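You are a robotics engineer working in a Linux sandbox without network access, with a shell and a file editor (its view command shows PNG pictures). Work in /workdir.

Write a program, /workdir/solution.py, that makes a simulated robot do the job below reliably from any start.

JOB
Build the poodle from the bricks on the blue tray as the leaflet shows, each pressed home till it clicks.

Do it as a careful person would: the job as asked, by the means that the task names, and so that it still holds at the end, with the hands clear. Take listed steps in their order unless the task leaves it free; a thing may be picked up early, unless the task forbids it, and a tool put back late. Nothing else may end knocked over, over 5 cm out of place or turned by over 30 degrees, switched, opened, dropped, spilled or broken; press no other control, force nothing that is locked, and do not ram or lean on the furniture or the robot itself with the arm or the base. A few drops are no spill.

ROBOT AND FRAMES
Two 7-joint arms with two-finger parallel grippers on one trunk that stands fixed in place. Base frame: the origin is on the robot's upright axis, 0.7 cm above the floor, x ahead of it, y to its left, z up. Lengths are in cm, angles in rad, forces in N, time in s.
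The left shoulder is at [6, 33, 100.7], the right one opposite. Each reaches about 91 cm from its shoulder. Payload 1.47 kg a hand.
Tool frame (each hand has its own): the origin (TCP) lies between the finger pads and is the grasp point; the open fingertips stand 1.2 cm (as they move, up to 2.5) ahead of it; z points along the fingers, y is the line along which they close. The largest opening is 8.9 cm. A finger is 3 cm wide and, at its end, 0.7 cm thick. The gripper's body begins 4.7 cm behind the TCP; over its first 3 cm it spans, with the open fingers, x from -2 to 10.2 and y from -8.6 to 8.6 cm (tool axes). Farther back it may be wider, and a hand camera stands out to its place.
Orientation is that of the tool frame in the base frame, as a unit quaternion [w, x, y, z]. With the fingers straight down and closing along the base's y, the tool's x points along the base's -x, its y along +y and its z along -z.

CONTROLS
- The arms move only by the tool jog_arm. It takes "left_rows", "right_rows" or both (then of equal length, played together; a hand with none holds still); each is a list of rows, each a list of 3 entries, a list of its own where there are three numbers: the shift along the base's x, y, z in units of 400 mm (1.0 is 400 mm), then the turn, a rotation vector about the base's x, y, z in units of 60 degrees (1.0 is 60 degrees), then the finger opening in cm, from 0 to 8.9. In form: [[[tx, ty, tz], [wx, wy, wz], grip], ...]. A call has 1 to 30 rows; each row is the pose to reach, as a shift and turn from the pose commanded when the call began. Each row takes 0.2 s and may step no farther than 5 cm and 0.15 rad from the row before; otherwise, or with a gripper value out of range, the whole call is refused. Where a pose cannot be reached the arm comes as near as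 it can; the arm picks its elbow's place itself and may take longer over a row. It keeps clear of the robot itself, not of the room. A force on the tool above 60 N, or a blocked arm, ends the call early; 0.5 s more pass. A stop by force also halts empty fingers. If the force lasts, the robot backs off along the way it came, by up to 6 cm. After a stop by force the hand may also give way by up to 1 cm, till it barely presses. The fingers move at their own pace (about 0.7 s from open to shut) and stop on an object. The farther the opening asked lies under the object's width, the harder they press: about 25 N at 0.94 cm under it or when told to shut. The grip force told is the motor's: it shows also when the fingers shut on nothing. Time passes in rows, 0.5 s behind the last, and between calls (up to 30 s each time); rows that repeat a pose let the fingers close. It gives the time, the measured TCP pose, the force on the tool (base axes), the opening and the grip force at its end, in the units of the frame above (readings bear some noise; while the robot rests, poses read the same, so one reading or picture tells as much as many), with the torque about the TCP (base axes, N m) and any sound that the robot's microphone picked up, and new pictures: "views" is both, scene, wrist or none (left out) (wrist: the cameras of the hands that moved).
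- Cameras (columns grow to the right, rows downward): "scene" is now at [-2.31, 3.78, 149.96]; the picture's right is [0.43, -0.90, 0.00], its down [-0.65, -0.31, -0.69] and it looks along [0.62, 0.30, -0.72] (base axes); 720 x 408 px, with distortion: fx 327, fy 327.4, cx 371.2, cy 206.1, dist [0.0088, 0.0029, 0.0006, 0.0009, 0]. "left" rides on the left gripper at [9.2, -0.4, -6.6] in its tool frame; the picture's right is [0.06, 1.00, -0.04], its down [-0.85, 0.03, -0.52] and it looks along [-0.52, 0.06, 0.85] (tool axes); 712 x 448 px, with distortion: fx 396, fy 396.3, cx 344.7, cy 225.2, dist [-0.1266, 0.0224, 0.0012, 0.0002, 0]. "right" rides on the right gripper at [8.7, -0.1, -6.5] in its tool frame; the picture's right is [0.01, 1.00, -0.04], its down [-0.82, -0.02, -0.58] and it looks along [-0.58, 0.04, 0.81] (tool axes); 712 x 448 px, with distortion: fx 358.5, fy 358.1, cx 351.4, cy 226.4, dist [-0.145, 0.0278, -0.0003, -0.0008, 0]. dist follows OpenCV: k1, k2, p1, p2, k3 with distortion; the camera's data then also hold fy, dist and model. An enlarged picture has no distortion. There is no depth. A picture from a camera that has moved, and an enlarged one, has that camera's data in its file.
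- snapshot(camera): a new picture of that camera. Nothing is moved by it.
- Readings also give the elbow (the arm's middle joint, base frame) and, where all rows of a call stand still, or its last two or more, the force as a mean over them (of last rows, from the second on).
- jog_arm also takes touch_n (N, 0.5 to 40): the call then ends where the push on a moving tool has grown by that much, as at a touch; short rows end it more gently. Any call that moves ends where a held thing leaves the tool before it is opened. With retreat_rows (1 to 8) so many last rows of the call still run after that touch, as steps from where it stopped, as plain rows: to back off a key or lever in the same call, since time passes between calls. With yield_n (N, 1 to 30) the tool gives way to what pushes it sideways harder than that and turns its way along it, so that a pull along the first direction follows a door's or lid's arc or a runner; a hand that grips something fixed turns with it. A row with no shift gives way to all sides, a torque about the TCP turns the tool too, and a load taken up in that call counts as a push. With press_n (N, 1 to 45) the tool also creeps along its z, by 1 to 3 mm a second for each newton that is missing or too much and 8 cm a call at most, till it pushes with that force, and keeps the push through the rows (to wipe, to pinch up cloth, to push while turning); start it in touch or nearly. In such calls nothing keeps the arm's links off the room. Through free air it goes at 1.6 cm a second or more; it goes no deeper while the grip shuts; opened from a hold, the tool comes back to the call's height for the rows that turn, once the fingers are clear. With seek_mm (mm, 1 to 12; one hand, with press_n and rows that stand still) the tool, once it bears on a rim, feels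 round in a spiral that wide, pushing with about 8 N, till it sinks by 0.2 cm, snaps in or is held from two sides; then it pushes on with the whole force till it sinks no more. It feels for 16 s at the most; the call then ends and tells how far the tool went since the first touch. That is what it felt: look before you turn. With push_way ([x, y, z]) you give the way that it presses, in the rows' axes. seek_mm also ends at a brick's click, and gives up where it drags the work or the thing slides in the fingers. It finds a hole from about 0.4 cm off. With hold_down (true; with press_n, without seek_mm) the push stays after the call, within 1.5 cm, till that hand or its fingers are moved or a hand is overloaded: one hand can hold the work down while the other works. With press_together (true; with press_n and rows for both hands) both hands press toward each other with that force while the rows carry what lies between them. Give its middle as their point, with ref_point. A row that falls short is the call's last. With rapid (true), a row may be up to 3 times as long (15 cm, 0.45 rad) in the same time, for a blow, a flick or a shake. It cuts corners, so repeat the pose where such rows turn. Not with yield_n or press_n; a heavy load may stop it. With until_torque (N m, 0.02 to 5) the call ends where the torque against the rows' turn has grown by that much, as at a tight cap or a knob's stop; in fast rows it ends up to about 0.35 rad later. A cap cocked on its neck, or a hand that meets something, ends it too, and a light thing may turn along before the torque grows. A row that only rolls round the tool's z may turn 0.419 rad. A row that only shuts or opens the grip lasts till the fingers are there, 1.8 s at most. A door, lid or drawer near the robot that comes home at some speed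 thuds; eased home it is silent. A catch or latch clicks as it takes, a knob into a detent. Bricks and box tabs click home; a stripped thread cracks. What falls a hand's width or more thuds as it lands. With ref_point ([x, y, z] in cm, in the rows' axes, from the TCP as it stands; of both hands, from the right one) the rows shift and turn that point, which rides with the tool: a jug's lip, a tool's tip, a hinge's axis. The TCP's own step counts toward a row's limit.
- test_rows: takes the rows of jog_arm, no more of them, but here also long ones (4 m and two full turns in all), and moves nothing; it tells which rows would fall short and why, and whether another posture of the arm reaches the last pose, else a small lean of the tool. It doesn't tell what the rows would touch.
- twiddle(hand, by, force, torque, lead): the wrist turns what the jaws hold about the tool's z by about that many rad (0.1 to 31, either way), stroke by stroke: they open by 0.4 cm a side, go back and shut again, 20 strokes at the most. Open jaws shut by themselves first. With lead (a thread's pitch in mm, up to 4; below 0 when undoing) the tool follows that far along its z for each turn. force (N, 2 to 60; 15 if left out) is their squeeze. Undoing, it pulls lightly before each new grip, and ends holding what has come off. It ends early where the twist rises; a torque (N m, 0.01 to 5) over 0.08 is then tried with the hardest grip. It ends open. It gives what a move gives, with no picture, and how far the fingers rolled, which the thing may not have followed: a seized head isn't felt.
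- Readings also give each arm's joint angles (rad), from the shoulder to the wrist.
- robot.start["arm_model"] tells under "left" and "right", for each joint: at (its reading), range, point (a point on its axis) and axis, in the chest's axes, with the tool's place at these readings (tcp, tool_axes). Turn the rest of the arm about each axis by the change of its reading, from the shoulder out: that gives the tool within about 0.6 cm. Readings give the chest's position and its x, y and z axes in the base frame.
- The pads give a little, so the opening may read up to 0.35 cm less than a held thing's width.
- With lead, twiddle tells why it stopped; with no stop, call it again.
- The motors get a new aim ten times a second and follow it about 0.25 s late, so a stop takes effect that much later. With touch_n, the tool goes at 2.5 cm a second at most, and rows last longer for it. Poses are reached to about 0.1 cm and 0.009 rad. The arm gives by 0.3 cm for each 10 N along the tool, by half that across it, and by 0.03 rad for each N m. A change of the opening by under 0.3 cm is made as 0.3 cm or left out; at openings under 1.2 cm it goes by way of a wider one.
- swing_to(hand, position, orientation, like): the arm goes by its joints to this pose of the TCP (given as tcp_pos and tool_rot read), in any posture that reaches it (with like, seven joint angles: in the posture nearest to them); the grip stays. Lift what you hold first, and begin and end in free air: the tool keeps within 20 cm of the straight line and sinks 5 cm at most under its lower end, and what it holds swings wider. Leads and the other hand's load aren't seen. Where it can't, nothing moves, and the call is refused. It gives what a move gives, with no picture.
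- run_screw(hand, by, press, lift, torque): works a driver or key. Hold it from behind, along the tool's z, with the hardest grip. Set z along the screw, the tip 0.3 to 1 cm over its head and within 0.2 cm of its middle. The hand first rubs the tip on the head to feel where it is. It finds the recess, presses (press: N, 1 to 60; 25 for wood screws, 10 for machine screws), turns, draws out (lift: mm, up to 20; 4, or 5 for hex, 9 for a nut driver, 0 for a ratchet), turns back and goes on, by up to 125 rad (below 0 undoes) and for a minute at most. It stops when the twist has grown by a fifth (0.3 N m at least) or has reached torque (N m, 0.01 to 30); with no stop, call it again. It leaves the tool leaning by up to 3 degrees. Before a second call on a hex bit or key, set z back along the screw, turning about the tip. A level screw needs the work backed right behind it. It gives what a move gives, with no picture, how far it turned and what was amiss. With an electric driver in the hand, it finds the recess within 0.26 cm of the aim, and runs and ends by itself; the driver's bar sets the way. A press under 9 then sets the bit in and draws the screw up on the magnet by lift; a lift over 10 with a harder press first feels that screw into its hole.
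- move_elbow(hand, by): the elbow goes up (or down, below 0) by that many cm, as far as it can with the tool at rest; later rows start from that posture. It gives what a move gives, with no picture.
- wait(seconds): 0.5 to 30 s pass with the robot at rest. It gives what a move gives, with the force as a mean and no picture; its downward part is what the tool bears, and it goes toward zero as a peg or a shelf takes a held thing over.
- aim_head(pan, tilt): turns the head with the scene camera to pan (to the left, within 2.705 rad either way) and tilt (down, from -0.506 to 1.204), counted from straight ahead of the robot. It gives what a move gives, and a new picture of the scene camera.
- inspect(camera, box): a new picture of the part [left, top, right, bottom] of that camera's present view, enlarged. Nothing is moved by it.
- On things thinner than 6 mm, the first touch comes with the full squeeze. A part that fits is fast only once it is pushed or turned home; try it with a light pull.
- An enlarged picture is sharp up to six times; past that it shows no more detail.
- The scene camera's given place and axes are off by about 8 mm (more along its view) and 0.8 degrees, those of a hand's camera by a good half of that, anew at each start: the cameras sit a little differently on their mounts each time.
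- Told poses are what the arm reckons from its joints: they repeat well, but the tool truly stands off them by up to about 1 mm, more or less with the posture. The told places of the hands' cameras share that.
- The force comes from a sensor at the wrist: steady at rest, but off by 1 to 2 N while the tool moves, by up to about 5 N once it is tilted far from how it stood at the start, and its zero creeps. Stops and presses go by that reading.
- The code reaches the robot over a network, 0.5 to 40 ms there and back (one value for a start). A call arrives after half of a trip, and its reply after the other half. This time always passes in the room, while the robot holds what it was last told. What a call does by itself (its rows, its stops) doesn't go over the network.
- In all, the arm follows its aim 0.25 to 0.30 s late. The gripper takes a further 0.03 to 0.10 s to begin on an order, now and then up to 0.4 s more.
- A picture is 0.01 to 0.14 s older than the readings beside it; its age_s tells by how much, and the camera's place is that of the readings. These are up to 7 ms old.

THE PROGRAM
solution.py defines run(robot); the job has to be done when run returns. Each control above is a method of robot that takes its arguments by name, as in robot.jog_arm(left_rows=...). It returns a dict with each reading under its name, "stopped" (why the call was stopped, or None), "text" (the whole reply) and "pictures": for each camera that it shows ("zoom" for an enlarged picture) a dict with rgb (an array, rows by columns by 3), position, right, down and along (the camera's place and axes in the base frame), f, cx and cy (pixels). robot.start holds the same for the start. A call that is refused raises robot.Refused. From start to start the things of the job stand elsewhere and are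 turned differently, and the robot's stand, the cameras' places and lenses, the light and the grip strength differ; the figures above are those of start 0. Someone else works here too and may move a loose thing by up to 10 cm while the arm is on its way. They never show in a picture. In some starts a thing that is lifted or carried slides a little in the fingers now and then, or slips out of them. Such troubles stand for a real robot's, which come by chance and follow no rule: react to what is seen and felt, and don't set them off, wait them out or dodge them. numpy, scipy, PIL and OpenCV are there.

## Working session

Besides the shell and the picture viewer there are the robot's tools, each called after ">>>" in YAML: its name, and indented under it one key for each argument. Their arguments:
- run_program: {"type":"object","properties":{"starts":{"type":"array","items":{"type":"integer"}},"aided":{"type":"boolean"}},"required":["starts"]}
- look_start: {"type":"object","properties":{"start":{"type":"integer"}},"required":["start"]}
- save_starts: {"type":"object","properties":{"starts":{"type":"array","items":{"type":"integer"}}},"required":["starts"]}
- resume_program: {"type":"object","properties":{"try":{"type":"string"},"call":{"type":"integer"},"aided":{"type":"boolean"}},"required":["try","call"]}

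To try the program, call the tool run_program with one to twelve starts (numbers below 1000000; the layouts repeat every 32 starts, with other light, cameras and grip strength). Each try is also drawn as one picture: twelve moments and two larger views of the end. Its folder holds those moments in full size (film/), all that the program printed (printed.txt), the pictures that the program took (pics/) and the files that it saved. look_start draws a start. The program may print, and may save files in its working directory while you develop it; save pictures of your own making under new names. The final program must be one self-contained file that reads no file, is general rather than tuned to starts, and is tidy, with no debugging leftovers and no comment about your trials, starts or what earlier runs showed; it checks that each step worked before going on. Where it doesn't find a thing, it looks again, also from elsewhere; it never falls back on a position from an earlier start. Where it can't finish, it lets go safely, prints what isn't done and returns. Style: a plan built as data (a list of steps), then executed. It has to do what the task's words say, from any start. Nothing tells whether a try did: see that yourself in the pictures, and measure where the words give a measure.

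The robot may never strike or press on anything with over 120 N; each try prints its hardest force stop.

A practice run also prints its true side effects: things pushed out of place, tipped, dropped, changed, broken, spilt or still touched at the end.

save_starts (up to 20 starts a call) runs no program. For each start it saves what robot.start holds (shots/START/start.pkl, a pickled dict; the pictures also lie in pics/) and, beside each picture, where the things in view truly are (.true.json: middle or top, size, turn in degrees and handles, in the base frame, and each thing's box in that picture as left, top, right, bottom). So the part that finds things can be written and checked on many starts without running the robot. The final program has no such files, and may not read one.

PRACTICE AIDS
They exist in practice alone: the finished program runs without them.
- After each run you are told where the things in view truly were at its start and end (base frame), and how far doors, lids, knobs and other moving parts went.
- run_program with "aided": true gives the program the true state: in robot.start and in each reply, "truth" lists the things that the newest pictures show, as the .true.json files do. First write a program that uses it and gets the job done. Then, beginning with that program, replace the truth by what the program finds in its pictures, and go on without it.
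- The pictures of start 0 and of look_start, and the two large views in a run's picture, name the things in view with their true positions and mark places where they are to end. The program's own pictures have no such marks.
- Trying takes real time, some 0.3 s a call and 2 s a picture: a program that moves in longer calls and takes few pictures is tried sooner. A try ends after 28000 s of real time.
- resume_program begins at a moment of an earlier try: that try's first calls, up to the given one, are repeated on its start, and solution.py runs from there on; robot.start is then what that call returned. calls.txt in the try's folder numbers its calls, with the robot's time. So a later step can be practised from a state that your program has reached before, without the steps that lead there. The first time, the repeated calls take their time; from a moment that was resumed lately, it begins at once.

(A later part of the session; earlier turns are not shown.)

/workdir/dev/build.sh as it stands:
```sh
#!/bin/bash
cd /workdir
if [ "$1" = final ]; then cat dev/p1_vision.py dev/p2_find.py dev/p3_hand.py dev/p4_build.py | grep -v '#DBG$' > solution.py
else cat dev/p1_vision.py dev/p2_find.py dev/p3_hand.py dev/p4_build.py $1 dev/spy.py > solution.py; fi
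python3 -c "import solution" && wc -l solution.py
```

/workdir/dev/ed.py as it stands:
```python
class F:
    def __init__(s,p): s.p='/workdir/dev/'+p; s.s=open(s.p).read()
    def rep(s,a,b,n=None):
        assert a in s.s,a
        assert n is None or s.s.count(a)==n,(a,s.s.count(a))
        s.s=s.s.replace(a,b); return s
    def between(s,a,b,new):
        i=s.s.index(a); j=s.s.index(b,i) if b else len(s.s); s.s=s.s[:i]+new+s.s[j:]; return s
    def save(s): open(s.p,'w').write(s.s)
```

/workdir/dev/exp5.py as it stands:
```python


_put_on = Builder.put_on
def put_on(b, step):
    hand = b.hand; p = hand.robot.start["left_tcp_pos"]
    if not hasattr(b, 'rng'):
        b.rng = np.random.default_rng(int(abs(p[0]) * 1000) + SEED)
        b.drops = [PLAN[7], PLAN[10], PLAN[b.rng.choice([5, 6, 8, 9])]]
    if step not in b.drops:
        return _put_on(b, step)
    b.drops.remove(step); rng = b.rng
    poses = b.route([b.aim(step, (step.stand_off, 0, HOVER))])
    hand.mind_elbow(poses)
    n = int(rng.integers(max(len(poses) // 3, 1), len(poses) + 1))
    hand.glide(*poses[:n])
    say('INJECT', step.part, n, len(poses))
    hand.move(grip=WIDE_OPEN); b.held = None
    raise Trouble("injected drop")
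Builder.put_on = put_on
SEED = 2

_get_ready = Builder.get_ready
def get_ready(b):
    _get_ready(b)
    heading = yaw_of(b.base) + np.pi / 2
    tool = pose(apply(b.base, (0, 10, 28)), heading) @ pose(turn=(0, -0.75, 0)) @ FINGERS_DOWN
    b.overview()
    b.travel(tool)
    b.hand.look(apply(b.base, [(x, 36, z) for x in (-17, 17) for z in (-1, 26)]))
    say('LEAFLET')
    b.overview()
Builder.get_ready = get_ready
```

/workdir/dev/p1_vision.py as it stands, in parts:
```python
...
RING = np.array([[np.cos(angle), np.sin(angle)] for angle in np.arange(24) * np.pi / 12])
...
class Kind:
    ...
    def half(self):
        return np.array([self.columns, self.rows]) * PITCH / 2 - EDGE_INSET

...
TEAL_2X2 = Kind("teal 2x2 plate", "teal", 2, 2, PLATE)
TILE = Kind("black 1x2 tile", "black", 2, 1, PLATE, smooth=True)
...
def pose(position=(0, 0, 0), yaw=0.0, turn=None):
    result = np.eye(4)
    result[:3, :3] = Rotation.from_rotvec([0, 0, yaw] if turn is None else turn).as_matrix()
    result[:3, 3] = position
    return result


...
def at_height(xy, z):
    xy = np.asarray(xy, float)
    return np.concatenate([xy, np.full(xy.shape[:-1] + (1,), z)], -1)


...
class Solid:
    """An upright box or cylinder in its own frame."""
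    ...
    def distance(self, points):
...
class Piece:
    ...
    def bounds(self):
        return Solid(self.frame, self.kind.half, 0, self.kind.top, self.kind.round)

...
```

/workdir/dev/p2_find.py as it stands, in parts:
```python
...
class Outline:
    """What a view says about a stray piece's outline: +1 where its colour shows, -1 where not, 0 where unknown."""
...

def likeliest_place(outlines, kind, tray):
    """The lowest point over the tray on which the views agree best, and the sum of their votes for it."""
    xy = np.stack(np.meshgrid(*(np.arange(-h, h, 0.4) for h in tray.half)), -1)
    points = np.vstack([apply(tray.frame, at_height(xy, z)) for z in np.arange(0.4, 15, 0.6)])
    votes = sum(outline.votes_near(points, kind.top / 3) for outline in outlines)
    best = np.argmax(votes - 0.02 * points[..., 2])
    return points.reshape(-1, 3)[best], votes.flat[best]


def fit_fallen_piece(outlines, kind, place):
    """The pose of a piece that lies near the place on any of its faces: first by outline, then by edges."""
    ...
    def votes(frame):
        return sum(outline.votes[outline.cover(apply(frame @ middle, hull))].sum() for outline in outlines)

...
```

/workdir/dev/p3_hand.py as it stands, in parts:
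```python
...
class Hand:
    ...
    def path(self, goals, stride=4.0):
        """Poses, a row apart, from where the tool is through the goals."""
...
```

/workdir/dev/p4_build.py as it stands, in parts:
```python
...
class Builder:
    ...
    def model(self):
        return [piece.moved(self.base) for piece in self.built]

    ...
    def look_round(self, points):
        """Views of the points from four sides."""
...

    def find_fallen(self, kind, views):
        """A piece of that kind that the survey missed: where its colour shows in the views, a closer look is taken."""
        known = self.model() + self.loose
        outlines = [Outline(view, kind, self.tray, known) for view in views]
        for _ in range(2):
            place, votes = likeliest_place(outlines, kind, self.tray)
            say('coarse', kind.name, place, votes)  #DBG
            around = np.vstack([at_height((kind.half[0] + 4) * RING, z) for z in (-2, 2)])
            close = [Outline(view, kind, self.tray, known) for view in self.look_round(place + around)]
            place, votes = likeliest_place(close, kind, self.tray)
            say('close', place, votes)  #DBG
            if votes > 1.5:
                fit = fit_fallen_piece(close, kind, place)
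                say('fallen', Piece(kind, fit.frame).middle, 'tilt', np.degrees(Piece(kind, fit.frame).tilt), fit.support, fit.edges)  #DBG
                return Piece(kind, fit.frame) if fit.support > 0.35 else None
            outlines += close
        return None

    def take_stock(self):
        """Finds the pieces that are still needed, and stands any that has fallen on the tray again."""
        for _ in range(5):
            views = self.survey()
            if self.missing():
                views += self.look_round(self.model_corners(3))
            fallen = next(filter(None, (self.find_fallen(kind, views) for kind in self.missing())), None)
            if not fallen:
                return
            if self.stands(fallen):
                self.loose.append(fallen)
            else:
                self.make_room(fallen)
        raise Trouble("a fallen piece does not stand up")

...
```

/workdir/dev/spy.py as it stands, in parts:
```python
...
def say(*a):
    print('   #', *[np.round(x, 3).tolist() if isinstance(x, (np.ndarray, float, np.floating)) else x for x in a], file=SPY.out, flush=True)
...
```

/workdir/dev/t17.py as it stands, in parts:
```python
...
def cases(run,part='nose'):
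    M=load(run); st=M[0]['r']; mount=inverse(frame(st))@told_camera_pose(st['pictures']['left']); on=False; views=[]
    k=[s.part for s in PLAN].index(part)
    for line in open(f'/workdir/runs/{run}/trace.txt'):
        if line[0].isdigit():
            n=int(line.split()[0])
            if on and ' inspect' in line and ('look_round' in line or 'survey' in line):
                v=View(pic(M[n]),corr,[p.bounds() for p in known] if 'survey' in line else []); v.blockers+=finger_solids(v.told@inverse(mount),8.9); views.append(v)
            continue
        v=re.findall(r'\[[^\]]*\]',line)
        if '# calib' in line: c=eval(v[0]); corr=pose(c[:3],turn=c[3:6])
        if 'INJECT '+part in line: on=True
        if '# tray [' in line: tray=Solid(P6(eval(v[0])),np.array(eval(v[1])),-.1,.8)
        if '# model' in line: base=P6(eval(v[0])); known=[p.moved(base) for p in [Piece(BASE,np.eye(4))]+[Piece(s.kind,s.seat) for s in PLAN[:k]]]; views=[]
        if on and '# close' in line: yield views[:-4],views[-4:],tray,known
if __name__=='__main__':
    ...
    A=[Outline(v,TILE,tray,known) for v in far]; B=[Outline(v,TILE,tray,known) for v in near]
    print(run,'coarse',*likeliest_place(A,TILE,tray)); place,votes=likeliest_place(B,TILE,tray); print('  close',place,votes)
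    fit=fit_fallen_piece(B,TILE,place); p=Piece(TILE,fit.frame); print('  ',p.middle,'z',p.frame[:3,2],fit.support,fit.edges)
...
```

View /workdir/dev/b.png

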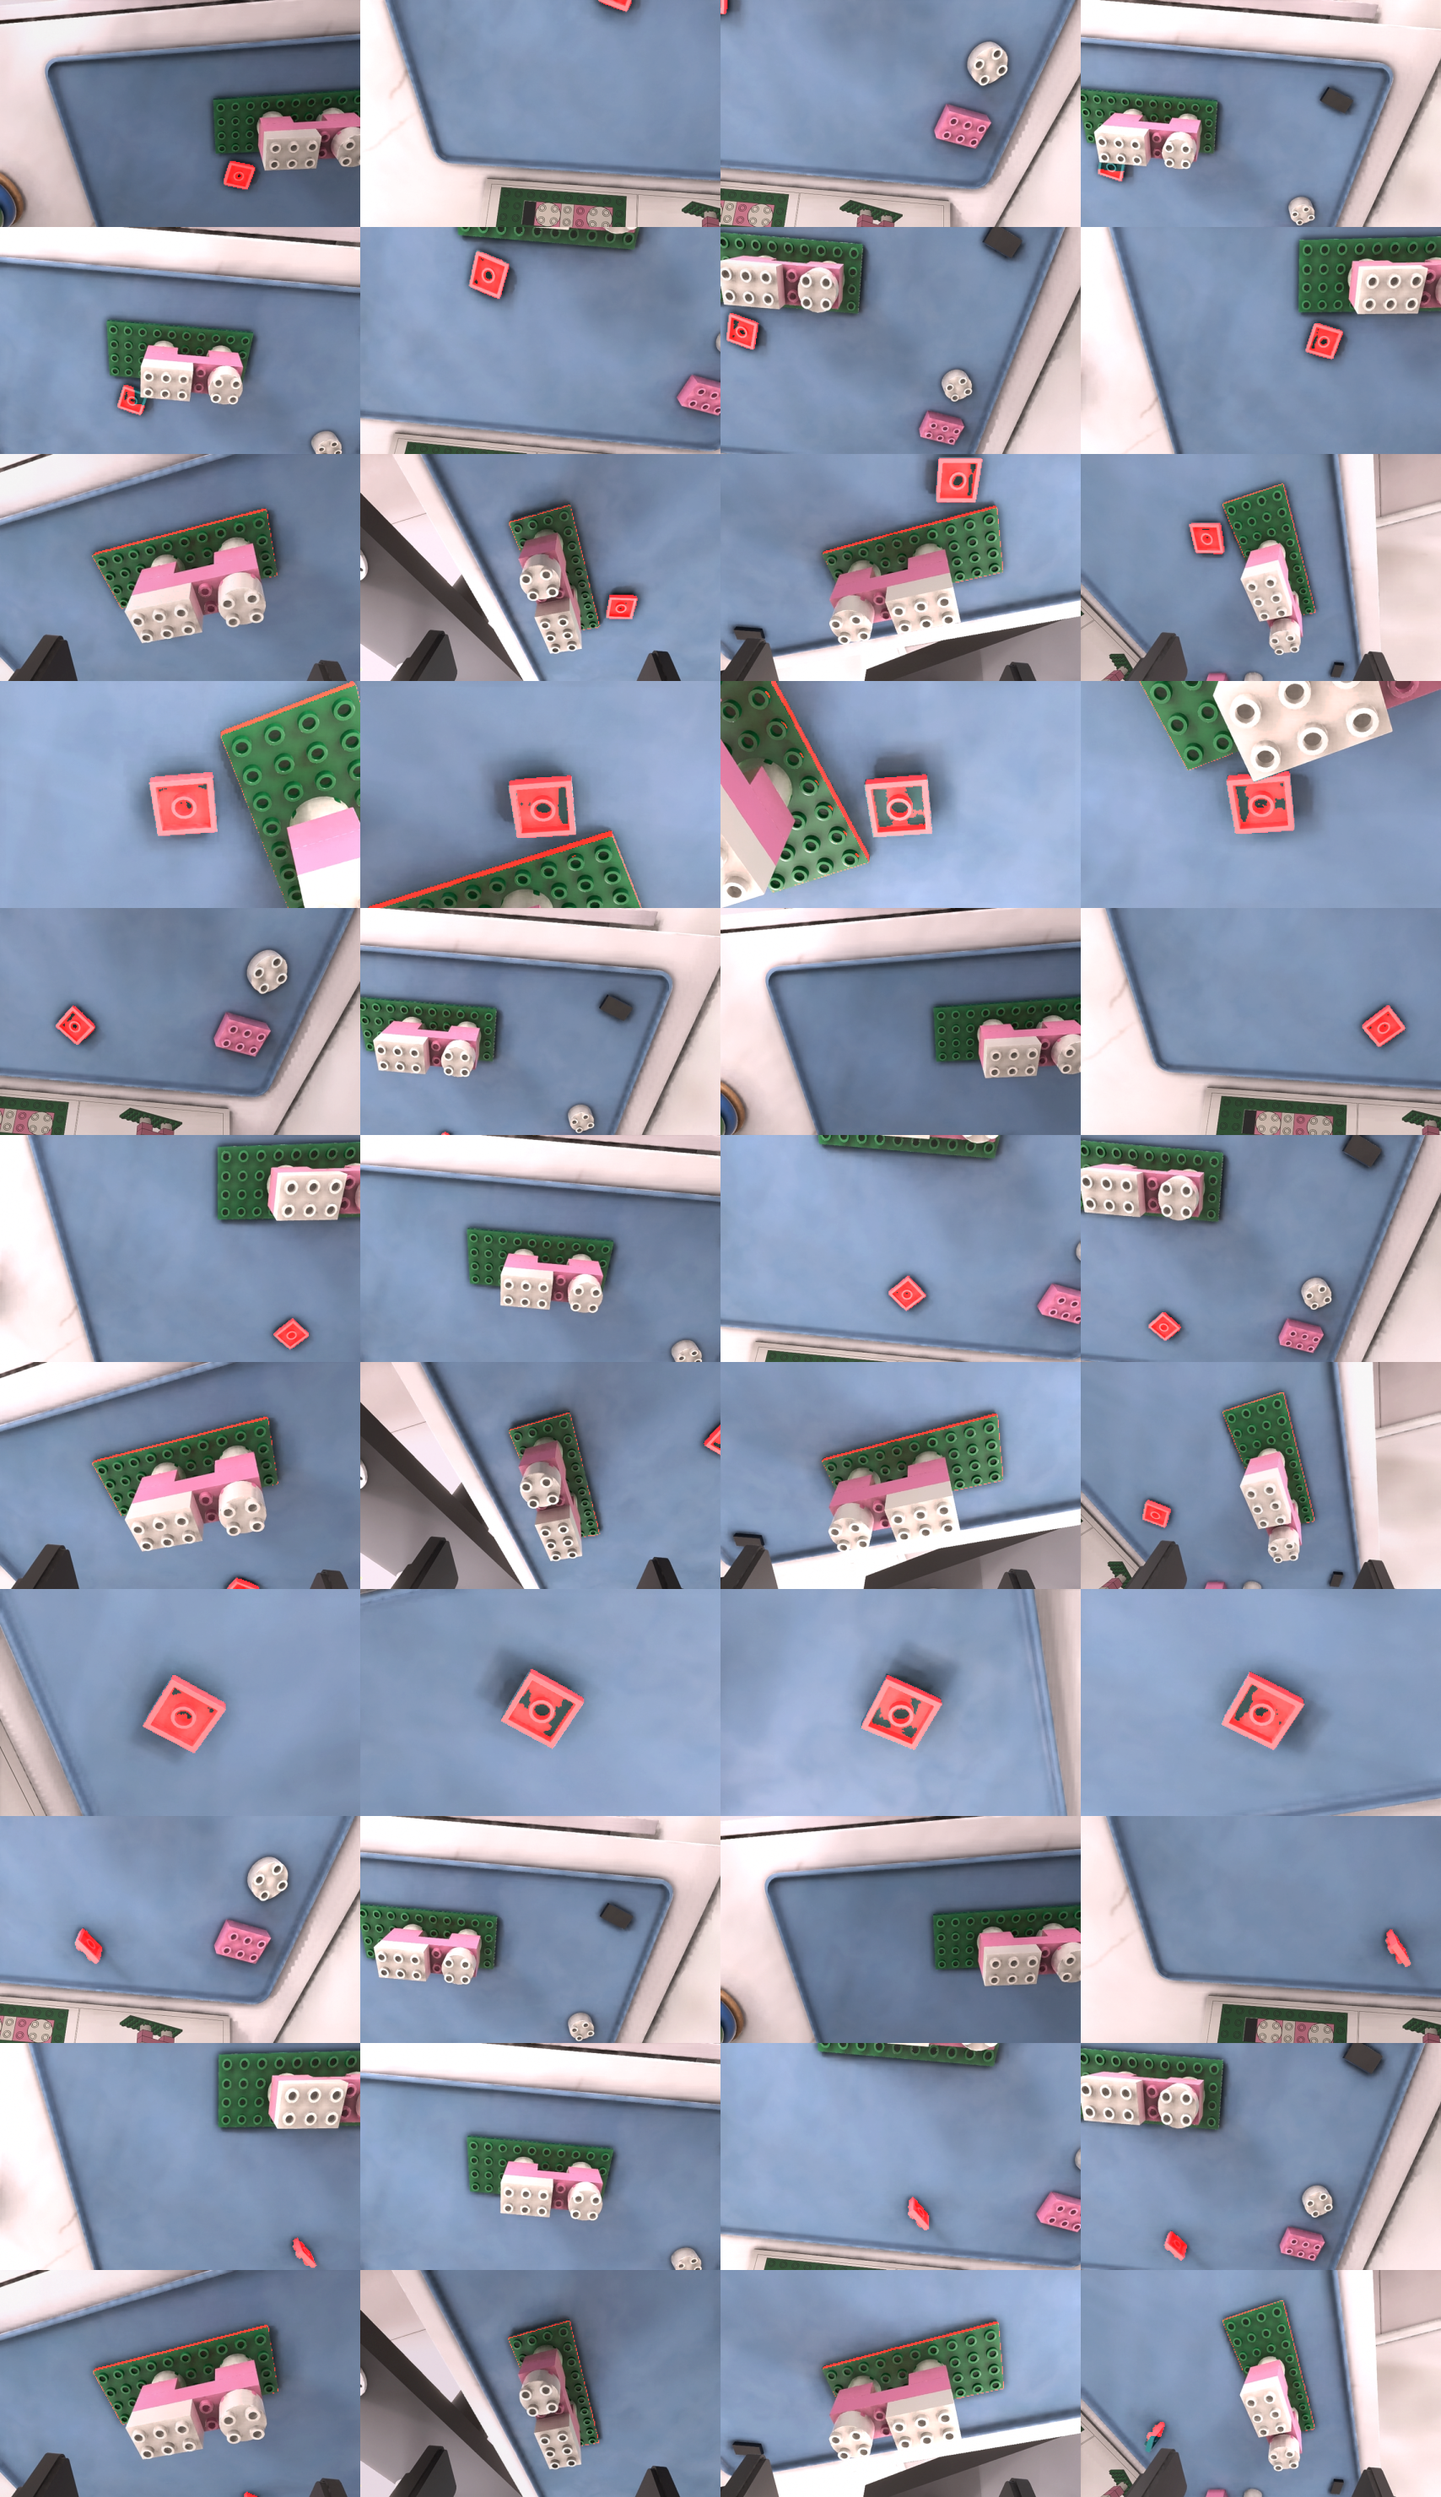

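```bash
cd /workdir; python3 - <<'E'
import sys; sys.path.insert(0,'dev')
from ed import F
f=F('p2_find.py')
f.rep('''def likeliest_place(outlines, kind, tray):
    """The lowest point over the tray on which''','''def likeliest_place(outlines, kind, tray, known):
    """The lowest free point over the tray on which''')
f.rep('''    best = np.argmax(votes - 0.02''','''    for piece in known:
        votes[piece.bounds().distance(points) < 0] = -np.inf
    best = np.argmax(votes - 0.02''')
f.save()
f=F('p4_build.py')
f.rep('likeliest_place(outlines, kind, self.tray)','likeliest_place(outlines, kind, self.tray, known)').rep('likeliest_place(close, kind, self.tray)','likeliest_place(close, kind, self.tray, known)')
f.rep('''                return Piece(kind, fit.frame) if fit.support > 0.35 else None
''','''                if fit.support > 0.3 and fit.edges > 120:
                    return Piece(kind, fit.frame)
''')
f.save()
f=F('t17.py').rep('likeliest_place(A,TILE,tray)','likeliest_place(A,TILE,tray,known)').rep('likeliest_place(B,TILE,tray)','likeliest_place(B,TILE,tray,known)')
f.rep("        if on and '# close' in line","        if '# set down' in line: views=[]\n        if on and '# close' in line").save()
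E
dev/build.sh; python3 dev/t17.py 019_start102 019_start107 019_start113 019_start114 019_start108; cd dev; python3 - <<'E'
from t17 import *
for i,(far,near,tray,known) in enumerate(cases('019_start110','collar')):
    if i>2: break
    A=[Outline(v,TEAL_2X2,tray,known) for v in far]; print(i,len(A),*likeliest_place(A,TEAL_2X2,tray,known))
E
```

```text
1659 solution.py
019_start102 coarse [ 41.75  17.42 103.65] 3.8221838
  close [41.46 19.83 99.45] 1.3778355
   [ 42.03  18.55 100.81] z [-0.02  0.2  -0.98] 0.4027777777777778 72
019_start107 coarse [43.19 24.64 98.28] 1.9501549
  close [42.41 17.07 91.68] 2.021222
   [41.81 17.23 91.56] z [-0.15 -0.99  0.02] 0.3154121863799283 279
019_start113 coarse [49.06 22.25 92.15] 2.376364
  close [49.84 22.1  91.55] 2.0475142
   [49.53 22.04 91.31] z [ 0.22  0.98 -0.  ] 0.6711409395973155 298
019_start114 coarse [43.91 33.5  92.34] 4.3044567
  close [43.53 33.92 92.34] 2.5076208
   [43.32 34.16 92.17] z [0.83 0.56 0.01] 0.715625 320
019_start108 coarse [52.17 29.78 89.96] 6.242944
  close [52.51 29.33 90.56] 3.7401872
   [51.96 29.54 90.19] z [-0.13 -0.25  0.96] 0.4828767123287671 292
0 12 [53.95  8.34 91.83] 7.8526144
1 12 [65.76 12.21 91.23] 6.6832085
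2 12 [67.23 13.06 91.83] 4.5147586
```

```bash
cd /workdir; python3 - <<'E'
import sys; sys.path.insert(0,'dev')
from ed import F
f=F('p2_find.py')
f.rep('''def likeliest_place(outlines, kind, tray, known):
    """The lowest free point over the tray on which the views agree best, and the sum of their votes for it."""''',
'''def likeliest_place(outlines, kind, tray, ruled_out):
    """The lowest point over the tray, outside these solids, on which the views agree best; and their votes for it."""''')
f.rep('''    for piece in known:
        votes[piece.bounds().distance(points) < 0] = -np.inf
''','''    for solid in ruled_out:
        votes[solid.distance(points) < 0] = -np.inf
''')
f.save()
f=F('p4_build.py')
f.between('    def find_fallen(','    def take_stock(','''    def find_fallen(self, kind, views):
        """A piece of that kind that the survey missed: where its colour shows in the views, a closer look is taken."""
        known = self.model() + self.loose
        ruled_out = [piece.bounds() for piece in known]
        outlines = [Outline(view, kind, self.tray, known) for view in views]
        around = np.vstack([at_height((kind.half[0] + 4) * RING, z) for z in (-2, 2)])
        for _ in range(3):
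            guess, votes = likeliest_place(outlines, kind, self.tray, ruled_out)
            say('coarse', kind.name, guess, votes)  #DBG
            close = [Outline(view, kind, self.tray, known) for view in self.look_round(guess + around)]
            place, votes = likeliest_place(close, kind, self.tray, ruled_out)
            say('close', place, votes)  #DBG
            if votes > 1.5:
                fit = fit_fallen_piece(close, kind, place)
                say('fallen', Piece(kind, fit.frame).middle, 'tilt', np.degrees(Piece(kind, fit.frame).tilt), fit.support, fit.edges)  #DBG
                if fit.support > 0.3 and fit.edges > 150:
                    return Piece(kind, fit.frame)
            outlines += close
            ruled_out.append(Solid(pose(guess), np.full(2, 2.0), -2, 2))
        return None

''')
f.save()
E
sed -i 's/b.drops = \[PLAN\[7\], PLAN\[10\], PLAN\[b.rng.choice(\[5, 6, 8, 9\])\]\]/b.drops = [PLAN[7], PLAN[10], PLAN[b.rng.choice(7)]]/; /^_get_ready/,$d' dev/exp5.py; dev/build.sh dev/exp5.py; tail -5 dev/exp5.py
```

```text
1682 solution.py
    hand.move(grip=WIDE_OPEN); b.held = None
    raise Trouble("injected drop")
Builder.put_on = put_on
SEED = 2
```

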